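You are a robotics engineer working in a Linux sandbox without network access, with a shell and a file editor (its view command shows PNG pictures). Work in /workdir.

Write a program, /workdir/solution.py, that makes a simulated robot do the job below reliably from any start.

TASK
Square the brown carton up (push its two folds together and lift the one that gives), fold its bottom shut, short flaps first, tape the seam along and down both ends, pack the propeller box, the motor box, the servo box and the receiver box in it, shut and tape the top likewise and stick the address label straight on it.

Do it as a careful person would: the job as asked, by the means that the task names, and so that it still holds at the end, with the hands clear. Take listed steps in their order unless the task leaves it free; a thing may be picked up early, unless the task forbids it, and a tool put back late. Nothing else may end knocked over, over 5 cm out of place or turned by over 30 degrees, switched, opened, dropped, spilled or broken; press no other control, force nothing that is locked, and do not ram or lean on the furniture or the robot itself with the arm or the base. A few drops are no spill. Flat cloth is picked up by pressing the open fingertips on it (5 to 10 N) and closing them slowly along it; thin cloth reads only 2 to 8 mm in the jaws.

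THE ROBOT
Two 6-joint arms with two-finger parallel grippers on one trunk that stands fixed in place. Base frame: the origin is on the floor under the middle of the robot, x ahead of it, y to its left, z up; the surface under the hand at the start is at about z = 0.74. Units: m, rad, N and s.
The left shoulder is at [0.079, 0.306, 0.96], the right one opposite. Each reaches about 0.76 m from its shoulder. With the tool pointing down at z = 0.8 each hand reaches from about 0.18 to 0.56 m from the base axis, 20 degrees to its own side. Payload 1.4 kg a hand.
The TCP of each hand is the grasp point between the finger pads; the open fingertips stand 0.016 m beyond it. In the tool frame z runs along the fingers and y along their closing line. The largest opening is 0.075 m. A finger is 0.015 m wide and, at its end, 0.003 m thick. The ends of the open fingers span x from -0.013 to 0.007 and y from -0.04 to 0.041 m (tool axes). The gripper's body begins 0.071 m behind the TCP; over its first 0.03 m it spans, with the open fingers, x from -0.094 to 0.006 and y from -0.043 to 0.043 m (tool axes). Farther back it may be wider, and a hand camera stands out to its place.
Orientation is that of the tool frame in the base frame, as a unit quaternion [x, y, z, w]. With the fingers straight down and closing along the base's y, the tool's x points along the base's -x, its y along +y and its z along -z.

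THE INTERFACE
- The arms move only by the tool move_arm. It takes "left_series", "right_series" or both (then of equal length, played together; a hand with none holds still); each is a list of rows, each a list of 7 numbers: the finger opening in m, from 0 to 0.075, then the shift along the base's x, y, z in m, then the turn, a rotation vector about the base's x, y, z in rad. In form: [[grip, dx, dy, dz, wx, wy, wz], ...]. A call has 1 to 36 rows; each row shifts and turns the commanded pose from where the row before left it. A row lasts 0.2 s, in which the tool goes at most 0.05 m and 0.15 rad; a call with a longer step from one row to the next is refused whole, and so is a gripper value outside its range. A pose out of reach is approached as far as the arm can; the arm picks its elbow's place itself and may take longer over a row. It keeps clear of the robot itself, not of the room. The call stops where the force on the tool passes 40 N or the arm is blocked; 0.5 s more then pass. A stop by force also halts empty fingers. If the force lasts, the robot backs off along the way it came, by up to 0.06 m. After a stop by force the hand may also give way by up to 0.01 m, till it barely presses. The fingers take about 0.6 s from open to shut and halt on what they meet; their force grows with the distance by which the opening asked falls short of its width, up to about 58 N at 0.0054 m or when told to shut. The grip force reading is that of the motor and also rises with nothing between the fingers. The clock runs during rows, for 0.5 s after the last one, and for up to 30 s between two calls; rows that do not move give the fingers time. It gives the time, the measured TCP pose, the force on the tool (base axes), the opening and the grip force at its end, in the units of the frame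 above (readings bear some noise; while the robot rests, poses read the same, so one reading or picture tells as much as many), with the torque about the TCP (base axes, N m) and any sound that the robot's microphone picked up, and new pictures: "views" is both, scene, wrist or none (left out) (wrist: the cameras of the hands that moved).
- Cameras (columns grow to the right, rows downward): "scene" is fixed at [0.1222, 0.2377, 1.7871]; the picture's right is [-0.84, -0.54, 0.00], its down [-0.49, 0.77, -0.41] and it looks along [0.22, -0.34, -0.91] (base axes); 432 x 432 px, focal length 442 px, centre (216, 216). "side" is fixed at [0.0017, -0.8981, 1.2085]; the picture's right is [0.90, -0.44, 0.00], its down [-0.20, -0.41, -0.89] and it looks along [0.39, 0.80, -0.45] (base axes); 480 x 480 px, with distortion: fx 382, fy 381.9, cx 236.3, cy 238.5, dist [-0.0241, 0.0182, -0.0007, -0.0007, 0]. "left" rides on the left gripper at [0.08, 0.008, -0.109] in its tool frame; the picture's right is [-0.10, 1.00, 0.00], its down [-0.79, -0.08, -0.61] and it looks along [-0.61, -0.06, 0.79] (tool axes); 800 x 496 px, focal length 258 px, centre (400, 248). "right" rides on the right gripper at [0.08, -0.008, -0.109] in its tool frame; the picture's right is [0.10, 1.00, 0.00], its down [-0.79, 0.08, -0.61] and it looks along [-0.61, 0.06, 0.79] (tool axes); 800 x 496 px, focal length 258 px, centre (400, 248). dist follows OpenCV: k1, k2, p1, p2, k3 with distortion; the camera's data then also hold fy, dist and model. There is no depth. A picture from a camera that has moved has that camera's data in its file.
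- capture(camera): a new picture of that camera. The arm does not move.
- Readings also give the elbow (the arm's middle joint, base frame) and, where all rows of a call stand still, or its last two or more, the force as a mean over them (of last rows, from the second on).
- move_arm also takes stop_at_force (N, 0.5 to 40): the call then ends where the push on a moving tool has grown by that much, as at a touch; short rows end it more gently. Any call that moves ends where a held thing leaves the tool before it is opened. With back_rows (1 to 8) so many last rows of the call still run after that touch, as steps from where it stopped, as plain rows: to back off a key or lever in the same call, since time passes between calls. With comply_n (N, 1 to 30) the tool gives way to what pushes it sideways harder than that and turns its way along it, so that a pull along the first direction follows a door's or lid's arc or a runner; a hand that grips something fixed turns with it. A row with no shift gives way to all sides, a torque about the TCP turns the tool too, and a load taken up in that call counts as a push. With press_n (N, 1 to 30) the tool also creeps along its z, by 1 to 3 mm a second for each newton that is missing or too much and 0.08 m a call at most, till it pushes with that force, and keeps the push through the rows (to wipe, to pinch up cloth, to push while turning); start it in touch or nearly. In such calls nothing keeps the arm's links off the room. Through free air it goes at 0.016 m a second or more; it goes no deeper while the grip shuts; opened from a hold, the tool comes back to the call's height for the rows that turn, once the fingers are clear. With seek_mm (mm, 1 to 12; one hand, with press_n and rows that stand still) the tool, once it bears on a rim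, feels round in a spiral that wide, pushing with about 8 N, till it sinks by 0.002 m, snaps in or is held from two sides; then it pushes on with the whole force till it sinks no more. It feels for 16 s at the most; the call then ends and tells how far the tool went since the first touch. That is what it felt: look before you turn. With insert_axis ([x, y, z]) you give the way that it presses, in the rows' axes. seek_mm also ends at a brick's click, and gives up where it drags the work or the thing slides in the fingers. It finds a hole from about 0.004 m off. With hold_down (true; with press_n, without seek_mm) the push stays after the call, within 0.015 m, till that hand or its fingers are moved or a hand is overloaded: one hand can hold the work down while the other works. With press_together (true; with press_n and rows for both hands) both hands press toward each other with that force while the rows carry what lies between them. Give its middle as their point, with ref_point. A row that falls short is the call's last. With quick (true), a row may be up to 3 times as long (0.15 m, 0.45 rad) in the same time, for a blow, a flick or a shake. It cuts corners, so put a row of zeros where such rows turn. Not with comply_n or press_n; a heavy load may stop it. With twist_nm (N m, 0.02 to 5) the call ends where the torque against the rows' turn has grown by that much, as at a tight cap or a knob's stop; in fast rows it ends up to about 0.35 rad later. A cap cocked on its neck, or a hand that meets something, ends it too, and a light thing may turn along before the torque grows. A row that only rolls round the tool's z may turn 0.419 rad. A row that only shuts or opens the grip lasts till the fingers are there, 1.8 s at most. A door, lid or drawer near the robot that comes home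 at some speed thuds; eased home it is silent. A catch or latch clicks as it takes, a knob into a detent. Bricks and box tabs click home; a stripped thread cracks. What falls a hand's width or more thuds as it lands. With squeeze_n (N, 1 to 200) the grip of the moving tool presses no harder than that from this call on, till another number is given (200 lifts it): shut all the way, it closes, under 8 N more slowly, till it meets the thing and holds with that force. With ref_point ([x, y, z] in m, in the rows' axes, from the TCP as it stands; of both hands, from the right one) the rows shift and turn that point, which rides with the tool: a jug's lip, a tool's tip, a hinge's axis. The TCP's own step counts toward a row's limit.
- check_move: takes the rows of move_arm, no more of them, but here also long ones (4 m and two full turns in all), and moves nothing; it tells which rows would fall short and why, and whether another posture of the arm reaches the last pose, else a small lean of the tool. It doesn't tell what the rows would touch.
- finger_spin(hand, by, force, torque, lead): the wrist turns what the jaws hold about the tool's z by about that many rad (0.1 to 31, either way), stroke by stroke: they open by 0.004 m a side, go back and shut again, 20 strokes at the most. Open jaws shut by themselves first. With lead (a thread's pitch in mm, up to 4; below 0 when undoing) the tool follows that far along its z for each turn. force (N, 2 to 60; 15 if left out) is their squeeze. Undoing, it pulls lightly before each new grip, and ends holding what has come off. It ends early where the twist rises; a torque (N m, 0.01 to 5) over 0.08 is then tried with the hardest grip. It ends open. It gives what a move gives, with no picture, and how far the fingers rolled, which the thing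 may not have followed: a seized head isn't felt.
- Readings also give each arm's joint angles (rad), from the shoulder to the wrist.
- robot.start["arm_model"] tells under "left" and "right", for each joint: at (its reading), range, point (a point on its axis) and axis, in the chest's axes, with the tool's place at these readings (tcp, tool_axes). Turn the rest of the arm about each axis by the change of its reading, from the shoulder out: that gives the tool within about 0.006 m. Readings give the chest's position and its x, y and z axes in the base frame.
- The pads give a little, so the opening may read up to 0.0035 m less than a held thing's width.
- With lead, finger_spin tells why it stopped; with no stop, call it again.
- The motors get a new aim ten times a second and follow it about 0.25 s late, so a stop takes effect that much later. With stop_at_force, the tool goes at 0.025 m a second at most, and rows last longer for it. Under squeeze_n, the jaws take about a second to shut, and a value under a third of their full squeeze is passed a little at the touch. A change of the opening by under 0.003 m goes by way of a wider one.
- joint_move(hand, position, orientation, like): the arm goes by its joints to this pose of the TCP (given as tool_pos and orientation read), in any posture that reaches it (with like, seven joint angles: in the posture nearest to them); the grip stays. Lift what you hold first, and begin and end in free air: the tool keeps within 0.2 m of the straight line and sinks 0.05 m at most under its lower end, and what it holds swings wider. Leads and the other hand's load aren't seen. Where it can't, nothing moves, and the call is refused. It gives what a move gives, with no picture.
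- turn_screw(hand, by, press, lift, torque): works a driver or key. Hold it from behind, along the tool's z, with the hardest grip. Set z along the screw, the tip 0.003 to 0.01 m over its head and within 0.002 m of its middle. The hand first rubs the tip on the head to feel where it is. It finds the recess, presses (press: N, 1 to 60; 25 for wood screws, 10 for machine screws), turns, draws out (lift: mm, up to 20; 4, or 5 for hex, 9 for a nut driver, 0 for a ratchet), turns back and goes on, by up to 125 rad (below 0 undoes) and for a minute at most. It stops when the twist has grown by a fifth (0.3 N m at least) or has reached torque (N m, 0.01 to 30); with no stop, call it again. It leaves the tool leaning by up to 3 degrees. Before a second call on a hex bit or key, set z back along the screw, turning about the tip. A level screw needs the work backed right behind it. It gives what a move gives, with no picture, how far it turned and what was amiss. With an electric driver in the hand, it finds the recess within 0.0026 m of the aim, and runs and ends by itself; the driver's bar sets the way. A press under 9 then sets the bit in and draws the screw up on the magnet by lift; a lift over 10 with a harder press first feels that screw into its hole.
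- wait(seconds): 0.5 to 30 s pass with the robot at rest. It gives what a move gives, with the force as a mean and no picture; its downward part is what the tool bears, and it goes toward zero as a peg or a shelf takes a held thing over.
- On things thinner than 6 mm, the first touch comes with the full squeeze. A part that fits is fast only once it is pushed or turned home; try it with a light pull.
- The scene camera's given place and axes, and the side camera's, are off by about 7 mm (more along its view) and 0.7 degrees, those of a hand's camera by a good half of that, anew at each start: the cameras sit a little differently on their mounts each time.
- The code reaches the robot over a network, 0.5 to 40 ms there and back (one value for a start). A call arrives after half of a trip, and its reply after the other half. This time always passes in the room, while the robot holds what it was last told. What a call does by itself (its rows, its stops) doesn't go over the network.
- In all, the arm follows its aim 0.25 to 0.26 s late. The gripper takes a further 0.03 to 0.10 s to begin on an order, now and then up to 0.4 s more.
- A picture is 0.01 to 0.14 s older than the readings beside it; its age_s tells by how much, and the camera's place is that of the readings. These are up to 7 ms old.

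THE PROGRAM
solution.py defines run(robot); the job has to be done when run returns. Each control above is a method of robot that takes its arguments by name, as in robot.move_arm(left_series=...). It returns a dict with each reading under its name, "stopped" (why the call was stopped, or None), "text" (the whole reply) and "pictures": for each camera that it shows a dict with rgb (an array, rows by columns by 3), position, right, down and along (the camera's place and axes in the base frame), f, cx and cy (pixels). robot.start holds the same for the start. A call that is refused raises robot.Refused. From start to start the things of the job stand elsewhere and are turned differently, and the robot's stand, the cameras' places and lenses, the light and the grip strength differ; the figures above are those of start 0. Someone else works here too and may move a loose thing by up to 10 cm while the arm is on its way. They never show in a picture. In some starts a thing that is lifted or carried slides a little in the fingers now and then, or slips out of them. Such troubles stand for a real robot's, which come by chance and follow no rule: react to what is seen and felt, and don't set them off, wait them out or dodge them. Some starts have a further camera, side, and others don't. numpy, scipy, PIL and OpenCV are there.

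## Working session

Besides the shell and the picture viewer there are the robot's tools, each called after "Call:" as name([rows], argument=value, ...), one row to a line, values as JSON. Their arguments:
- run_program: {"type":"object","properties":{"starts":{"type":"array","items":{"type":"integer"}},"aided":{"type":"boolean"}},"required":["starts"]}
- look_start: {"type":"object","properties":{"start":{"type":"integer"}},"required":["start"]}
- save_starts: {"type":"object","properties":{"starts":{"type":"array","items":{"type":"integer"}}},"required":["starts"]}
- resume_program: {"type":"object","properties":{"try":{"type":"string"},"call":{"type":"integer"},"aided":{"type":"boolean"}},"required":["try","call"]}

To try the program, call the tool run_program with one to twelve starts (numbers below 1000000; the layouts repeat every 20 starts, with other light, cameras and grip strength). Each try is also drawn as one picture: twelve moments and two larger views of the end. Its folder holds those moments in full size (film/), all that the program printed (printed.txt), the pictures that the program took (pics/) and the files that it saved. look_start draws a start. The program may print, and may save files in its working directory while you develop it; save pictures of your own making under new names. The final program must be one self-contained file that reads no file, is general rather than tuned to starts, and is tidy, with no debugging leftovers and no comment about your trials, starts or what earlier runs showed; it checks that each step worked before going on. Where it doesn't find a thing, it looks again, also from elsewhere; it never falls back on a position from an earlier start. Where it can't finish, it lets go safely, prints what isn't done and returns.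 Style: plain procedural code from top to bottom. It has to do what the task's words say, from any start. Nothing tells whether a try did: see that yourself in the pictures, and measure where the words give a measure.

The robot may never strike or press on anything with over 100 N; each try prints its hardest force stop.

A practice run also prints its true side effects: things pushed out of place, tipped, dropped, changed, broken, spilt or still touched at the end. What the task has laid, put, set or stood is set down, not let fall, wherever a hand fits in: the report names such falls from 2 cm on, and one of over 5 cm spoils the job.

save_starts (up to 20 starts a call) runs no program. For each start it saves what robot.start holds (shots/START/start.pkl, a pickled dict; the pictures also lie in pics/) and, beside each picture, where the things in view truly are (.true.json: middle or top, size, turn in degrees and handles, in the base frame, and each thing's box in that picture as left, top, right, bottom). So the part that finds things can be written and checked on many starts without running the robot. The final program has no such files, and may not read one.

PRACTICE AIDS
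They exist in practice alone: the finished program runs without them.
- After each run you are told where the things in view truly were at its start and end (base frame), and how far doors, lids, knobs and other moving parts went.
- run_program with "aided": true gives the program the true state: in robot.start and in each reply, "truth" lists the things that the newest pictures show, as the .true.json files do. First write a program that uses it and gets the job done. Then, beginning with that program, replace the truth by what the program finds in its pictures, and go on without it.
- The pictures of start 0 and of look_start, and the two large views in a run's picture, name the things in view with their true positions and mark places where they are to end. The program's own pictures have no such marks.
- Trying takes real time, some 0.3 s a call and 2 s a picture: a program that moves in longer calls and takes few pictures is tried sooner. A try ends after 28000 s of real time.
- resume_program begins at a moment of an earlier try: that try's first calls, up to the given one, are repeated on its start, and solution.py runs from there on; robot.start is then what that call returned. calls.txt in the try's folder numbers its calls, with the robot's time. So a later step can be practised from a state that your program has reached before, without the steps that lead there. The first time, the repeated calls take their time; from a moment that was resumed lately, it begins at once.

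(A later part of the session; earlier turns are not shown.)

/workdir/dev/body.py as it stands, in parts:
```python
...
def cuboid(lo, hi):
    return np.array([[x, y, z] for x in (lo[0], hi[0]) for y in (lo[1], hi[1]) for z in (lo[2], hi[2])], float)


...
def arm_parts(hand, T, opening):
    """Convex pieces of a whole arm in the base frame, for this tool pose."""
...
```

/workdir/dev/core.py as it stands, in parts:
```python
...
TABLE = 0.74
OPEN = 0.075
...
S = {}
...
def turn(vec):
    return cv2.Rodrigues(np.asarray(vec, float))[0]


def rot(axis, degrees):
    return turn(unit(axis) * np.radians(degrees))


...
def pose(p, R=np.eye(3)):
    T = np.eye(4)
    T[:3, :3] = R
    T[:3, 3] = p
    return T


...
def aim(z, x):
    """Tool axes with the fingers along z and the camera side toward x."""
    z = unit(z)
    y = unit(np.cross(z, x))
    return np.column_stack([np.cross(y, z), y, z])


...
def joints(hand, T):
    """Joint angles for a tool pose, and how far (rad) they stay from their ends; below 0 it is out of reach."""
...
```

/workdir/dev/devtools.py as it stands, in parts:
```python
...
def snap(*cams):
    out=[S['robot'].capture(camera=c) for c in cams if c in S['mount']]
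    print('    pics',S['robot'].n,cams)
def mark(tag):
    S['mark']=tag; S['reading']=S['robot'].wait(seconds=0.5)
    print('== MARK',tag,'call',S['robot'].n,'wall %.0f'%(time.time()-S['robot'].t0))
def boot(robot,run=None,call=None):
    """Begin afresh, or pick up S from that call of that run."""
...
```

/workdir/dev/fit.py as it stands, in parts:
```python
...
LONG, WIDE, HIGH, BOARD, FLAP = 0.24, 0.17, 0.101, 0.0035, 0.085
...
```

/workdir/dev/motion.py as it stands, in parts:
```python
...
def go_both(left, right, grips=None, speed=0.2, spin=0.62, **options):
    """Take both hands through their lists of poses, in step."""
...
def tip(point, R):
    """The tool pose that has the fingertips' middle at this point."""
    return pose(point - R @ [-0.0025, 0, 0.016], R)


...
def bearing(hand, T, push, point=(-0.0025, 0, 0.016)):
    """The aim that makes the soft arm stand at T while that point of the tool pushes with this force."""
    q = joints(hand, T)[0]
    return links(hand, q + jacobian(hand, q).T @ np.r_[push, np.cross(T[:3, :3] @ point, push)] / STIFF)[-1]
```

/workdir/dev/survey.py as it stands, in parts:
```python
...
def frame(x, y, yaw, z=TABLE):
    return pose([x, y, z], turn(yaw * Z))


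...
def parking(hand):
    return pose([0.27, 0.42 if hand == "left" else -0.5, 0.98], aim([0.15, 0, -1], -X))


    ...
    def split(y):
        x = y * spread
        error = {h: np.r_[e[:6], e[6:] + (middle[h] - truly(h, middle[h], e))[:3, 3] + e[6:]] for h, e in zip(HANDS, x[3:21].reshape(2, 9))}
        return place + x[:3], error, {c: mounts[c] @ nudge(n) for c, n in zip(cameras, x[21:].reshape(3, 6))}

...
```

```bash
cd /workdir; cat > dev/t_clamp.py <<'EOF'
from survey import *
np.set_printoptions(precision=2,suppress=True,linewidth=200)
def clampR(beta,p):
    b=np.radians(beta); n=rot(Y,p)@Z
    return aim(-Y*np.cos(b)+n*np.sin(b), Y*np.sin(b)+n*np.cos(b))
def height(phi,shut):
    P=cuboid((-0.0885,0,-0.0575 if shut else -0.136),(0.0885,0,0.136))@rot(Y,phi).T
    return -P[:,2].min()
def path(A,B,phi0,phi1,shut,p0,b0,b1,off=0):
    out=[]
    for t,up in [(0,0)]+[(t,0.02) for t in np.linspace(0,1,9)]+[(1,0)]:
        x=np.add(A,np.subtract(B,A)*t); phi=phi0+(phi1-phi0)*t; b=b0+(b1-b0)*t
        z=height(phi,shut)+up
        if 0<t<1: z=max(z,0.18)
        F=frame(x[0],x[1],np.radians(x[2])); c=z*Z+rot(Y,phi)@(off*Z)
        out.append((F@tip(c+(0.1235+0.0085*abs(np.sin(np.radians(b))))*Y,clampR(b,p0+phi-phi0)),F@tip(c-0.1235*Y,rot(X,42)@aim(-Z,-X))))
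    return out
spots=[(0.384,-0.152,-13),(0.36,-0.27,-13),(0.34,-0.22,0),(0.42,-0.12,-13),(0.36,-0.07,0),(0.43,-0.18,-19),(0.38,-0.16,15)]
for name,phi0,phi1,shut,off in (('up',90,180,0,0),('over+',180,360,1,0.02),('over-',180,0,1,0.02)):
    res=[]
    for p0 in range(-180,180,15):
      for b0,b1 in ((30,30),(-30,30),(-30,-30),(30,-30),(-15,30),(15,30),(30,15),(-40,30),(-30,-15)):
        rooms=[];low=9
        for A in spots:
            P=path(A,A,phi0,phi1,shut,p0,b0,b1,off)
            rooms.append(min(joints('left',T)[1] for T,_ in P))
            if rooms[-1]<-0.3: break
        else:
            low=min(np.vstack(arm_parts('left',T,0.06))[:,2].min() for T,_ in P)-TABLE
            res.append((round(float(min(rooms)),2),p0,b0,b1,round(float(low),3),np.array(rooms)))
    res.sort(key=lambda r:-r[0]); print(name)
    for r in res[:7]: print('  ',r)
    print('  right',np.array([min(joints('right',T)[1] for _,T in path(A,A,phi0,phi1,shut,0,0,0,off)) for A in spots]))
EOF
cd dev; python3 t_clamp.py
```

```text
up
  right [ 0.46  0.12  0.08  0.54  0.48  0.48 -0.11]
over+
   (-0.23, 135, 30, -30, 0.01, array([ 0.07,  0.09, -0.05,  0.01, -0.23,  0.02, -0.16]))
  right [ 0.4   0.06  0.02  0.49  0.43  0.43 -0.15]
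over-
  right [ 0.39  0.05  0.01  0.47  0.41  0.41 -0.19]
```

```bash
cd /workdir; python3 - <<'EOF'
s=open('dev/t_clamp.py').read()
s=s[:s.index("for name,phi0")]+'''
for name,phi0,phi1,shut,off in (('up',90,180,0,0),('over+',180,360,1,0.02),('over-',180,0,1,0.02)):
  print(name)
  for A in spots:
    res=[]
    for p0 in range(-180,180,15):
      for b0,b1 in ((30,30),(-30,30),(-30,-30),(30,-30),(-15,15),(15,15),(-15,-15),(15,-15)):
        P=path(A,A,phi0,phi1,shut,p0,b0,b1,off)
        if joints('left',P[0][0])[1]<-0.2 or joints('left',P[-1][0])[1]<-0.2: continue
        room=min(joints('left',T)[1] for T,_ in P)
        low=min(np.vstack(arm_parts('left',T,0.06))[:,2].min() for T,_ in P[::10])-TABLE
        res.append((round(float(room),2),p0,b0,b1,round(float(low),3)))
    res.sort(key=lambda r:-r[0]); print('  ',A,res[:4])
'''
open('dev/t_clamp.py','w').write(s)
EOF
cd dev; python3 t_clamp.py
```

```text
up
   (0.384, -0.152, -13) [(0.2, -60, -30, -30, 0.022), (0.19, 120, 15, 15, 0.048), (0.15, -75, -30, -30, 0.027), (0.15, 135, 15, 15, 0.034)]
   (0.36, -0.27, -13) [(0.3, 120, 15, 15, 0.048), (0.29, -165, 15, -15, 0.013), (0.26, -180, 15, -15, 0.012), (0.26, -165, 30, -30, 0.056)]
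   (0.34, -0.22, 0) [(0.38, 135, 30, 30, 0.06), (0.31, 150, 15, 15, 0.025), (0.28, 165, 15, 15, 0.016), (0.24, 150, 30, 30, 0.064)]
   (0.42, -0.12, -13) [(0.28, -75, -30, -30, 0.027), (0.22, -75, -15, -15, 0.02), (0.21, -60, -15, -15, 0.009), (0.13, -90, -15, -15, 0.036)]
   (0.36, -0.07, 0) [(0.25, 135, 30, 30, 0.06), (0.1, 150, 15, 15, 0.025), (0.09, 135, 15, 15, 0.034), (0.08, -45, -30, -30, 0.021)]
   (0.43, -0.18, -19) [(0.23, -90, -15, -15, 0.036), (0.22, -75, -15, -15, 0.02), (0.18, -90, -30, -30, 0.036), (0.13, -105, -15, -15, 0.027)]
   (0.38, -0.16, 15) [(0.33, 135, 30, 30, 0.06), (0.32, 150, 30, 30, 0.064), (0.21, 165, 15, 15, 0.016), (0.19, 165, 30, 30, 0.06)]
over+
   (0.384, -0.152, -13) [(0.11, 120, 15, -15, -0.002), (0.11, 135, 15, -15, -0.009), (0.09, 150, 30, -30, 0.014), (0.08, 150, 15, -15, -0.009)]
   (0.36, -0.27, -13) [(0.21, 120, 30, -30, 0.011), (0.17, 105, 15, -15, 0.009), (0.16, 120, 15, -15, -0.002), (0.09, 105, 30, -30, 0.016)]
   (0.34, -0.22, 0) [(-0.03, 120, 15, -15, -0.002), (-0.05, 135, 30, -30, 0.01), (-0.06, 120, 30, -30, 0.011), (-0.11, 135, 15, -15, -0.009)]
   (0.42, -0.12, -13) [(0.02, -15, -30, 30, 0.049), (0.01, 135, 30, -30, 0.01), (0.01, 135, 15, -15, -0.009), (0.01, 150, 30, -30, 0.014)]
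   (0.36, -0.07, 0) [(0.01, 165, 30, -30, 0.022), (-0.01, -180, 30, -30, 0.034), (-0.04, 150, 15, -15, -0.009), (-0.05, -165, 30, -30, 0.022)]
   (0.43, -0.18, -19) [(0.02, 105, 15, -15, 0.009), (0.02, 120, 30, -30, 0.011), (0.02, 120, 15, -15, -0.002), (0.02, 135, 30, -30, 0.01)]
   (0.38, -0.16, 15) [(-0.16, 135, 30, -30, 0.01), (-0.87, -45, -30, 30, 0.049), (-0.98, -45, -15, 15, 0.023), (-1.06, -60, -30, 30, 0.045)]
over-
   (0.384, -0.152, -13) [(0.1, -60, -15, 15, 0.036), (0.1, -45, -30, 30, 0.049), (0.09, -45, -15, 15, 0.023), (0.09, -30, -30, 30, 0.053)]
   (0.36, -0.27, -13) [(0.21, -60, -30, 30, 0.045), (0.16, -60, -15, 15, 0.036), (0.1, -75, -30, 30, 0.035), (0.09, -45, -30, 30, 0.049)]
   (0.34, -0.22, 0) [(-0.03, -105, 15, -15, 0.009), (-0.05, -45, -30, 30, 0.049), (-0.09, -60, -30, 30, 0.045), (-0.1, -60, -15, 15, 0.036)]
   (0.42, -0.12, -13) [(0.01, -60, -15, 15, 0.036), (0.01, -45, -30, 30, 0.049), (0.01, -45, -15, 15, 0.023), (0.01, -30, -15, 15, 0.014)]
   (0.36, -0.07, 0) [(0.07, -15, -30, 30, 0.049), (0.04, 0, -30, 30, 0.046), (0.02, 15, -30, 30, 0.045), (0.01, -30, -15, 15, 0.014)]
   (0.43, -0.18, -19) [(0.02, -75, -15, 15, 0.03), (0.02, -60, -30, 30, 0.045), (0.02, -60, -15, 15, 0.036), (0.01, -45, -15, 15, 0.023)]
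   (0.38, -0.16, 15) [(-0.17, -45, -15, 15, 0.023), (-0.19, -45, -30, 30, 0.049), (-0.29, -60, -30, 30, 0.045), (-0.84, 135, 30, -30, 0.01)]
```

```bash
cd /workdir; cat >> dev/devtools.py <<'EOF'
def carton_from(truth):
    """True carton pose: origin at the walls' middle, x to the front wall, y to the left wall, z to the top."""
    A,B=[],[]; W={'front':(0.08675,0),'back':(-0.08675,0),'left':(0,0.12175),'right':(0,-0.12175)}
    for t in truth:
        w=t['name'].split()
        if w[:2]!=['brown','carton']: continue
        if len(w)==2: A.append((0.08675,0,0)); B.append(t['centre'])
        elif w[-1]=='wall': A.append((*W[w[2]],0)); B.append(t['centre'])
        elif w[-1]=='flap': A.append((*W[w[2]],(1 if w[3]=='top' else -1)*(0.0505 if w[2] in('front','back') else 0.047))); B.append(t['pivot'])
    A,B=np.array(A,float),np.array(B,float)
    R=Rotation.align_vectors(B-B.mean(0),A-A.mean(0))[0].as_matrix()
    return pose(B.mean(0)-R@A.mean(0),R)
def flaps_of(truth):
    return ' '.join(sorted(''.join(w[0] for w in t['name'].split()[2:4]).upper()+'=%.0f'%t['now'] for t in truth if 'now' in t and t['name'].startswith('brown') and (abs(t['now'])>=1.5) and ('wall' not in t['name'] or abs(t['now']-90)>1.5)))
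def tc(tag='',cams=('scene',)):
    snap(*cams); C=carton_from(S['truth'])
    yaw=np.arctan2(-C[0,1],C[1,1]); R=turn(-yaw*Z)@C[:3,:3]
    print('      ',tag,'at',np.round(C[:3,3]-[0,0,TABLE],3),'yaw %.1f phi %.1f side %.1f'%(np.degrees(yaw),np.degrees(np.arctan2(R[0,2],R[2,2]))%360,np.degrees(np.arcsin(R[2,1]))),flaps_of(S['truth']))
    return C
EOF
cat > dev/handle.py <<'EOF'
from survey import *

END = LONG / 2 + BOARD


def heading(C):
    return np.arctan2(-C[0, 1], C[1, 1])


def clamp_axes(lean, pitch):
    n = rot(Y, pitch) @ Z
    b = np.radians(lean)
    return aim(n * np.sin(b) - Y * np.cos(b), n * np.cos(b) + Y * np.sin(b))


def tumble(C, spot, shut):
    """Take the carton by its ends, turn it a quarter turn away from the robot and set it down at spot (x, y, yaw)."""
    start = np.array([*C[:2, 3], heading(C)])
    R = turn(-start[2] * Z) @ C[:3, :3]
    phi = 90 * round(np.arctan2(R[0, 2], R[2, 2]) / (np.pi / 2))
    corners = cuboid((-0.0885, 0, -0.0575 if shut else -0.136), (0.0885, 0, 0.136))
    grasp = 0.01 * Z * shut

    def hands(t, lift, off, pitch):
        F, turned = frame(*(start + t * (spot - start))), rot(Y, phi + 90 * t)
        middle = (lift - (corners @ turned[2]).min()) * Z + turned @ grasp
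        return (F @ tip(middle + (END + 0.0045 + off) * Y, clamp_axes(33, pitch + 90 * t)),
                F @ tip(middle - (END + 0.001 + off) * Y, rot(X, 40) @ aim(-Z, -X)), F[:3, 1])

    steps = [(0, 0.02)] + [(t, 0.02) for t in np.linspace(0, 1, 10)[1:]] + [(1, 0.004), (1, -0.002)]
    pitch = max(range(105, 155, 5), key=lambda p: min(joints("left", hands(t, up, 0, p)[0])[1] for t, up in steps[::3]))

    def pressed(t, lift, push):
        L, R, a = hands(t, lift, 0, pitch)
        return bearing("left", L, -push * a), bearing("right", R, push * a)

    print('pitch', pitch)
    go_both(*zip(hands(0, 0.13, 0.04, pitch)[:2], hands(0, 0, 0.03, pitch)[:2]), {"left": OPEN, "right": 0})
    go_both(*zip(hands(0, 0, -0.003, pitch)[:2], pressed(0, 0, 14)), speed=0.04, spin=0.2)
    S['dbg']('clamped')
    for part in (steps[:1], steps[1:6], steps[6:10], steps[10:]):
        go_both(*zip(*[pressed(t, up, 14) for t, up in part]), speed=0.08, spin=0.4)
        S['dbg'](part[-1])
    go_both(*zip(pressed(1, 0, 0), hands(1, 0, 0.03, pitch)[:2]), speed=0.05, spin=0.2)
    go_both(*zip(hands(1, 0.1, 0.05, pitch - 45)[:2]))
EOF
cat > solution.py <<'EOF'
import sys; sys.path.insert(0,'/workdir/dev')
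from devtools import *
from handle import *
import handle
def run(robot):
    boot(robot,'021',90)
    class D(dict):
        pass
    handle.S_dbg=None
    go_both([parking('left')],[parking('right')]); C=tc('lying')
    handle.dbg=lambda tag: tc(tag,('side','scene'))
    tumble(C,np.array([0.37,-0.13,0.0]),False)
    go_both([parking('left')],[parking('right')]); tc('up',('side','scene')); mark('up')
EOF
sed -i "s/S\['dbg'\]/dbg/" dev/handle.py
```

```text
(no output)
```

Call:
resume_program(try="021_start2", call=90, aided=true)

```text
start 2: the program ran to its end; ended at 154 s after 24 calls; force stops 0; side effects: none; picture: runs/023_start2/film.png
truly, at the start (base frame, m): brown carton middle [0.401, -0.038, 0.742], turned -103.0 degrees; propeller box middle [0.577, -0.165, 0.757], turned -105.0 degrees; brown carton inside top [0.357, -0.029, 0.828], turned -103.0 degrees; motor box middle [0.305, 0.18, 0.76], turned 82.0 degrees; servo box middle [0.456, 0.267, 0.758], turned -66.0 degrees; receiver box middle [0.465, 0.155, 0.753], turned 115.0 degrees; address label middle [0.581, 0.193, 0.815], turned -103.0 degrees; brown carton back bottom flap middle [0.272, -0.184, 0.752], turned to 0.0 degrees (shut 90.0, open 0.0); brown carton back wall middle [0.364, -0.204, 0.752], turned to 178.0 degrees (shut 90.0, open 0.0); brown carton front bottom flap middle [0.309, -0.018, 0.742], turned to 0.0 degrees (shut 90.0, open 0.0); brown carton right bottom flap middle [0.268, -0.219, 0.745], turned to -0.0 degrees (shut 90.0, open 0.0); brown carton left bottom flap middle [0.321, 0.016, 0.749], turned to 0.0 degrees (shut 90.0, open 0.0); brown carton right wall middle [0.356, -0.239, 0.745], turned to 2.0 degrees (shut 90.0, open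 0.0); brown carton left wall middle [0.409, -0.004, 0.749], turned to 2.0 degrees (shut 90.0, open 0.0); brown carton back top flap middle [0.455, -0.225, 0.752], turned to 0.0 degrees (shut 90.0, open 0.0); brown carton front top flap middle [0.493, -0.059, 0.742], turned to 0.0 degrees (shut 90.0, open 0.0)
truly, at the end (base frame, m): brown carton middle [0.274, -0.127, 0.876], turned -95.0 degrees; propeller box middle [0.577, -0.165, 0.757], turned -105.0 degrees; brown carton inside top [0.36, -0.135, 0.921], turned -95.0 degrees; motor box middle [0.305, 0.18, 0.76], turned 82.0 degrees; servo box middle [0.456, 0.267, 0.758], turned -66.0 degrees; receiver box middle [0.465, 0.155, 0.753], turned 115.0 degrees; address label middle [0.581, 0.193, 0.815], turned -103.0 degrees; red tape gun middle [0.34, -0.461, 0.769], turned -3.0 degrees; brown carton right bottom flap middle [0.35, -0.25, 0.966], turned to -0.0 degrees (shut 90.0, open 0.0); brown carton right wall middle [0.35, -0.25, 0.876], turned to 94.1 degrees (shut 90.0, open 0.0); brown carton right top flap middle [0.35, -0.25, 0.787], turned to -0.0 degrees (shut 90.0, open 0.0); brown carton front bottom flap middle [0.274, -0.127, 0.97], turned to 0.6 degrees (shut 90.0, open 0.0); folded t-shirt middle [0.063, -0.777, 0.769], turned 169.0 degrees; brown carton back bottom flap middle [0.447, -0.13, 0.97], turned to 0.0 degrees (shut 90.0, open 0.0); folded t-shirt middle [0.072, -0.782, 0.749], turned 166.0 degrees; brown carton front top flap middle [0.275, -0.127, 0.783], turned to 2.1 degrees (shut 90.0, open 0.0)
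truly, parts that move: brown carton back bottom flap turns from 90 (shut) to 0 (open) degrees: 0 at the start, 0 to 0 on the way, 0 at the end; brown carton back wall turns from 90 (shut) to 0 (open) degrees: 178 at the start, 84 to 178 on the way, 85.9 at the end; brown carton front bottom flap turns from 90 (shut) to 0 (open) degrees: 0 at the start, 0 to 0.6 on the way, 0.6 at the end; brown carton right bottom flap turns from 90 (shut) to 0 (open) degrees: -0 at the start, -0 to -0 on the way, -0 at the end; brown carton left bottom flap turns from 90 (shut) to 0 (open) degrees: 0 at the start, 0 to 0 on the way, -0 at the end; brown carton right wall turns from 90 (shut) to 0 (open) degrees: 2 at the start, 2 to 96 on the way, 94.1 at the end; brown carton left wall turns from 90 (shut) to 0 (open) degrees: 2 at the start, 2 to 96 on the way, 94.1 at the end; brown carton back top flap turns from 90 (shut) to 0 (open) degrees: 0 at the start, 0 to 0 on the way, 0 at the end
```

```bash
cd /workdir; dev/L; python3 dev/mont.py L 3 480 side
```

```text
resumed; off by [array([0. , 0.4, 0.1]), array([-0.1,  0.1,  0. ])]
#91 t=127.8 L e=[-1 -3  0] a=1.7 F=[3 2 0] g=0.0001 R e=[-3  0 -3] a=1.0 F=[ 1 -1  2] g=0.0449 
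       lying at [ 0.384 -0.154  0.089] yaw -13.3 phi 90.1 side 0.4 
pitch 125
#93 t=133.3 L e=[-5  1 -7] a=3.4 F=[-2  2  2] g=0.0748 R e=[-8 -4  0] a=2.6 F=[0 0 0] g=0.0 
#94 t=135.9 L e=[ 15  16 -15] a=7.4 F=[ 2 11  1] g=0.0749 R e=[ -5 -24 -20] a=9.7 F=[ -1 -10  -1] g=0.0 
       clamped at [ 0.385 -0.155  0.089] yaw -12.8 phi 90.1 side 0.5 BW=92 LW=88 RW=88
#97 t=136.9 L e=[ 18  14 -11] a=6.8 F=[ 4  9 -2] g=0.0749 R e=[ -2 -26 -24] a=10.0 F=[ -1 -11  -2] g=0.0 
       (0, 0.02) at [ 0.387 -0.156  0.109] yaw -12.6 phi 88.9 side 1.3 
#100 t=140.6 L e=[ 14  16 -14] a=7.3 F=[-2 12  0] g=0.0749 R e=[ -3 -24 -19] a=9.2 F=[ -5 -10  -2] g=0.0 
       (np.float64(0.5555555555555556), 0.02) at [ 0.38  -0.141  0.178] yaw -8.4 phi 135.4 side 1.7 BW=86 LW=94 RW=94
#103 t=143.8 L e=[  5  15 -17] a=6.7 F=[-1 12 -1] g=0.0749 R e=[ -6 -23 -16] a=8.4 F=[ -4 -10   0] g=0.0 
       (np.float64(1.0), 0.02) at [ 0.364 -0.128  0.148] yaw -4.9 phi 175.4 side 0.2 BW=84 LW=96 RW=96
#106 t=145.1 L e=[ -2  15 -10] a=6.8 F=[ 2 13  5] g=0.0748 R e=[ -5 -23 -14] a=8.5 F=[ -1 -13   3] g=0.0 
       (1, -0.002) at [ 0.359 -0.128  0.136] yaw -4.2 phi 179.9 side 0.0 BW=85 LW=95 RW=95
#109 t=147.4 L e=[ 2 -3  0] a=0.9 F=[ 1 -1  0] g=0.0748 R e=[-1 -2 -2] a=0.8 F=[-3  1  0] g=0.0 
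#110 t=149.3 L e=[-4 -1 -2] a=2.9 F=[2 0 2] g=0.0748 R e=[ 0 -1 -9] a=0.7 F=[ 0  0 -2] g=0.0  {'right hand out of reach, approached as far as the arm can': 'row 7 (row 7: joint 4 at its end (1 is at the shoulder); short by 0.004 m and 0.0 rad)'}
#111 t=152.9 L e=[ 8 -1  1] a=2.8 F=[-2 -2 -2] g=0.0748 R e=[-4  3  2] a=1.0 F=[ 1 -2  2] g=0.0 
       up at [ 0.359 -0.129  0.136] yaw -3.0 phi 180.2 side -0.3 FT=2 RW=94
#114 t=154.0 
== MARK up call 114 wall 31
(1440, 960)
```

View /workdir/tmp/m.png

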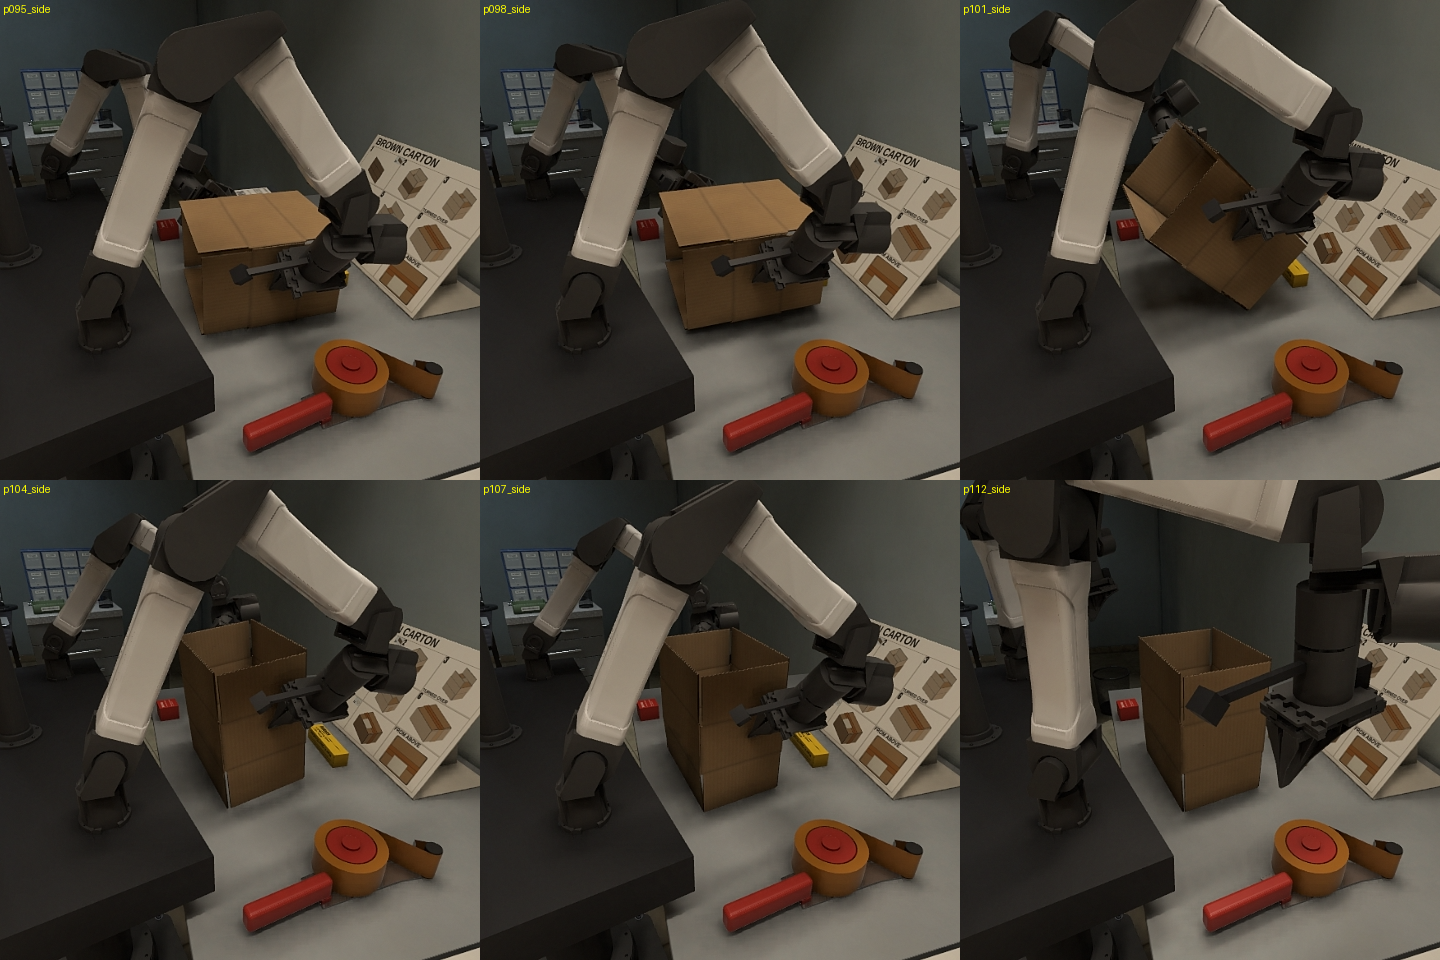

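```bash
cd /workdir; ls dev; wc -l dev/*.py; cat dev/core.py dev/motion.py
```

```text
L
__pycache__
body.py
cam.py
core.py
data.py
devtools.py
fit.py
handle.py
mont.py
motion.py
old
survey.py
t_cal.py
t_cal3.py
t_cal4.py
t_cal5.py
t_cal6.py
t_clamp.py
t_flat.py
t_gun.py
t_lay.py
t_vp.py
   52 dev/body.py
   32 dev/cam.py
  107 dev/core.py
   47 dev/data.py
   79 dev/devtools.py
  118 dev/fit.py
   45 dev/handle.py
   24 dev/mont.py
  130 dev/motion.py
  210 dev/survey.py
   41 dev/t_cal.py
   30 dev/t_cal3.py
   12 dev/t_cal4.py
   28 dev/t_cal5.py
    7 dev/t_cal6.py
   31 dev/t_clamp.py
   11 dev/t_flat.py
   22 dev/t_gun.py
   18 dev/t_lay.py
   11 dev/t_vp.py
 1055 total
import numpy as np
import cv2
from scipy.spatial.transform import Rotation
from scipy.optimize import least_squares

TABLE = 0.74
OPEN = 0.075
HANDS = ("left", "right")
X, Y, Z = np.eye(3)
S = {}


def unit(v):
    v = np.asarray(v, float)
    return v / np.linalg.norm(v)


def turn(vec):
    return cv2.Rodrigues(np.asarray(vec, float))[0]


def rot(axis, degrees):
    return turn(unit(axis) * np.radians(degrees))


def rotvec(R):
    return Rotation.from_matrix(R).as_rotvec()


def pose(p, R=np.eye(3)):
    T = np.eye(4)
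    T[:3, :3] = R
    T[:3, 3] = p
    return T


def inv(T):
    return pose(-T[:3, :3].T @ T[:3, 3], T[:3, :3].T)


def apply(T, points):
    return np.asarray(points, float) @ T[:3, :3].T + T[:3, 3]


def shifted(T, d):
    return pose(T[:3, 3] + d, T[:3, :3])


def aim(z, x):
    """Tool axes with the fingers along z and the camera side toward x."""
    z = unit(z)
    y = unit(np.cross(z, x))
    return np.column_stack([np.cross(y, z), y, z])


def blend(A, B, s):
    return pose(A[:3, 3] + s * (B[:3, 3] - A[:3, 3]), turn(s * rotvec(B[:3, :3] @ A[:3, :3].T)) @ A[:3, :3])


def apart(A, B):
    return np.linalg.norm(B[:3, 3] - A[:3, 3]), np.linalg.norm(rotvec(B[:3, :3] @ A[:3, :3].T))


BASE = {"left": np.array([0.06, 0.3, 0.96]), "right": np.array([0.06, -0.3, 0.96])}
WRIST = np.array([-0.0445, 0.0, -0.1665])
UPPER, FORE, KINK, NECK = 0.264, 0.2523, 0.2403, 0.074
LIMITS = np.array([[-2.5, 2.5], [-1.536, 2.059], [0.035, 3.054], [-1.536, 1.536], [-1.536, 1.536], [-2.059, 2.059]])


def joints(hand, T):
    """Joint angles for a tool pose, and how far (rad) they stay from their ends; below 0 it is out of reach."""
    w = apply(T, WRIST) - BASE[hand]
    yaw = np.arctan2(w[1], w[0])
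    R = turn(-yaw * Z) @ T[:3, :3]
    side = np.arcsin(np.clip(R[1, 2], -1, 1))
    pitch = np.arctan2(R[0, 2], R[2, 2])
    if pitch < -0.5:
        pitch += 2 * np.pi
    local = (turn(pitch * Y) @ turn(-side * X)).T @ R
    roll = np.arctan2(local[1, 0], local[0, 0])
    r = np.hypot(w[0], w[1]) - 0.02 - NECK * np.sin(pitch)
    h = w[2] - NECK * np.cos(pitch)
    c = (r * r + h * h - UPPER ** 2 - FORE ** 2) / (2 * UPPER * FORE)
    bend = np.arccos(np.clip(c, -1, 1))
    shoulder = np.arctan2(r, h) - np.arctan2(FORE * np.sin(bend), UPPER + FORE * np.cos(bend))
    q = np.array([yaw, shoulder, bend + KINK, pitch - shoulder - bend - KINK, side, roll])
    room = min((q - LIMITS[:, 0]).min(), (LIMITS[:, 1] - q).min(), (0.97 - c) * 2)
    return q, room


def links(hand, q):
    """Shoulder, elbow, the two wrist points and the tool pose for these joint angles."""
    Rz = turn(q[0] * Z)
    shoulder = BASE[hand] + Rz @ (0.02 * X)
    elbow = shoulder + Rz @ turn(q[1] * Y) @ (UPPER * Z)
    first = elbow + Rz @ turn((q[1] + q[2] - KINK) * Y) @ (FORE * Z)
    R = Rz @ turn((q[1] + q[2] + q[3]) * Y)
    second = first + R @ (NECK * Z)
    R = R @ turn(-q[4] * X) @ turn(q[5] * Z)
    return shoulder, elbow, first, second, pose(second - R @ WRIST, R)


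def jacobian(hand, q):
    """How the TCP's place and turn change with each joint."""
    T = links(hand, q)[-1]
    near = [links(hand, q + 1e-5 * e)[-1] for e in np.eye(6)]
    return np.column_stack([np.r_[N[:3, 3] - T[:3, 3], rotvec(N[:3, :3] @ T[:3, :3].T)] / 1e-5 for N in near])
from cam import *


class Trouble(Exception):
    """A step did not work."""


def as_read(hand, reading=None):
    r = reading or S["reading"]
    return pose(r[hand + "_tool_pos"], Rotation.from_quat(r[hand + "_orientation"]).as_matrix())


def truly(hand, T, error):
    """Where the tool is when it reads T. error holds six joint offsets and a shift."""
    return shifted(links(hand, joints(hand, T)[0] + error[:6])[-1], error[6:])


def to_read(hand, T):
    error = S["error"][hand]
    return links(hand, joints(hand, shifted(T, -error[6:]))[0] - error[:6])[-1]


def measured(hand):
    return truly(hand, as_read(hand), S["error"][hand])


def force(hand):
    return np.array(S["reading"][hand + "_force"])


def gap(hand):
    return S["reading"][hand + "_finger_gap"]


def aimed(hand):
    return truly(hand, S["sent"][hand], S["error"][hand])


def begin(robot):
    S.update(robot=robot, reading=robot.start, error={h: np.zeros(9) for h in HANDS}, grey={})
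    S["sent"] = {h: as_read(h) for h in HANDS}
    S["grip"] = {h: min(OPEN, gap(h)) for h in HANDS}
    S["mount"] = {h: inv(as_read(h)) @ view_of(robot.start["pictures"][h])["T"] for h in HANDS}
    S["mount"].update({c: view_of(p)["T"] for c, p in robot.start["pictures"].items() if c not in HANDS})


def line(A, B, speed=0.2, spin=0.62):
    """The poses, one a row, that lead from A to B."""
    d, a = apart(A, B)
    n = max(1, int(np.ceil(max(d / (0.2 * speed), a / (0.2 * spin)) - 1e-6)))
    return [blend(A, B, (i + 1) / n) for i in range(n)]


def route(hand, stops, speed=0.2, spin=0.62):
    rows, last = [], aimed(hand)
    for T in stops:
        rows += line(last, T, speed, spin)
        last = T
    return rows


def play(paths, grips=None, **options):
    """Play one pose a row for each hand in paths. Tells whether all rows ran."""
    n = max(len(p) for p in paths.values())
    paths = {h: list(p) + [p[-1]] * (n - len(p)) for h, p in paths.items()}
    grips = {h: np.broadcast_to((grips or {}).get(h, S["grip"][h]), n) for h in paths}
    for h, path in paths.items():
        if min(joints(h, T)[1] for T in path) < -0.08:
            raise Trouble(f"the {h} hand cannot reach that far")
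    for i in range(0, n, 36):
        series = {}
        for h, path in paths.items():
            rows, last = [], S["sent"][h]
            for T, g in zip(path[i:i + 36], grips[h][i:]):
                T = to_read(h, T)
                d, a = apart(last, T)
                T = blend(last, T, min(1, 0.0499 / (d + 1e-9), 0.1499 / (a + 1e-9)))
                rows.append([float(v) for v in (g, *(T[:3, 3] - last[:3, 3]), *rotvec(T[:3, :3] @ last[:3, :3].T))])
                last = T
            series[h + "_series"] = rows
            S["sent"][h], S["grip"][h] = last, rows[-1][0]
        S["reading"] = r = S["robot"].move_arm(**series, **options)
        if r["stopped"] or "short by" in r["text"]:
            for h in paths:
                S["sent"][h] = as_read(h)
            return False
    return True


def go(hand, *stops, grip=None, speed=0.2, spin=0.62, **options):
    return play({hand: route(hand, stops, speed, spin)}, None if grip is None else {hand: grip}, **options)


def go_both(left, right, grips=None, speed=0.2, spin=0.62, **options):
    """Take both hands through their lists of poses, in step."""
    paths, last = {h: [] for h in HANDS}, {h: aimed(h) for h in HANDS}
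    for pair in zip(left, right):
        n = max(len(line(last[h], T, speed, spin)) for h, T in zip(HANDS, pair))
        for h, T in zip(HANDS, pair):
            paths[h] += [blend(last[h], T, (i + 1) / n) for i in range(n)]
            last[h] = T
    return play(paths, grips, **options)


def settle(goals, within=0.002, tries=2):
    """Correct what the soft joints leave short of these poses. Gives each hand's lead, the shift that its aim needs."""
    for _ in range(tries):
        paths = {}
        for h, T in goals.items():
            now, A = measured(h), aimed(h)
            d, a = apart(now, T)
            if d > within or a > 0.03:
                paths[h] = line(A, pose(A[:3, 3] + T[:3, 3] - now[:3, 3], T[:3, :3] @ now[:3, :3].T @ A[:3, :3]))
        if paths:
            play(paths)
    return {h: aimed(h)[:3, 3] - T[:3, 3] for h, T in goals.items()}


def tip(point, R):
    """The tool pose that has the fingertips' middle at this point."""
    return pose(point - R @ [-0.0025, 0, 0.016], R)


STIFF = np.array([250, 250, 200, 12, 14, 9])


def bearing(hand, T, push, point=(-0.0025, 0, 0.016)):
    """The aim that makes the soft arm stand at T while that point of the tool pushes with this force."""
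    q = joints(hand, T)[0]
    return links(hand, q + jacobian(hand, q).T @ np.r_[push, np.cross(T[:3, :3] @ point, push)] / STIFF)[-1]
```

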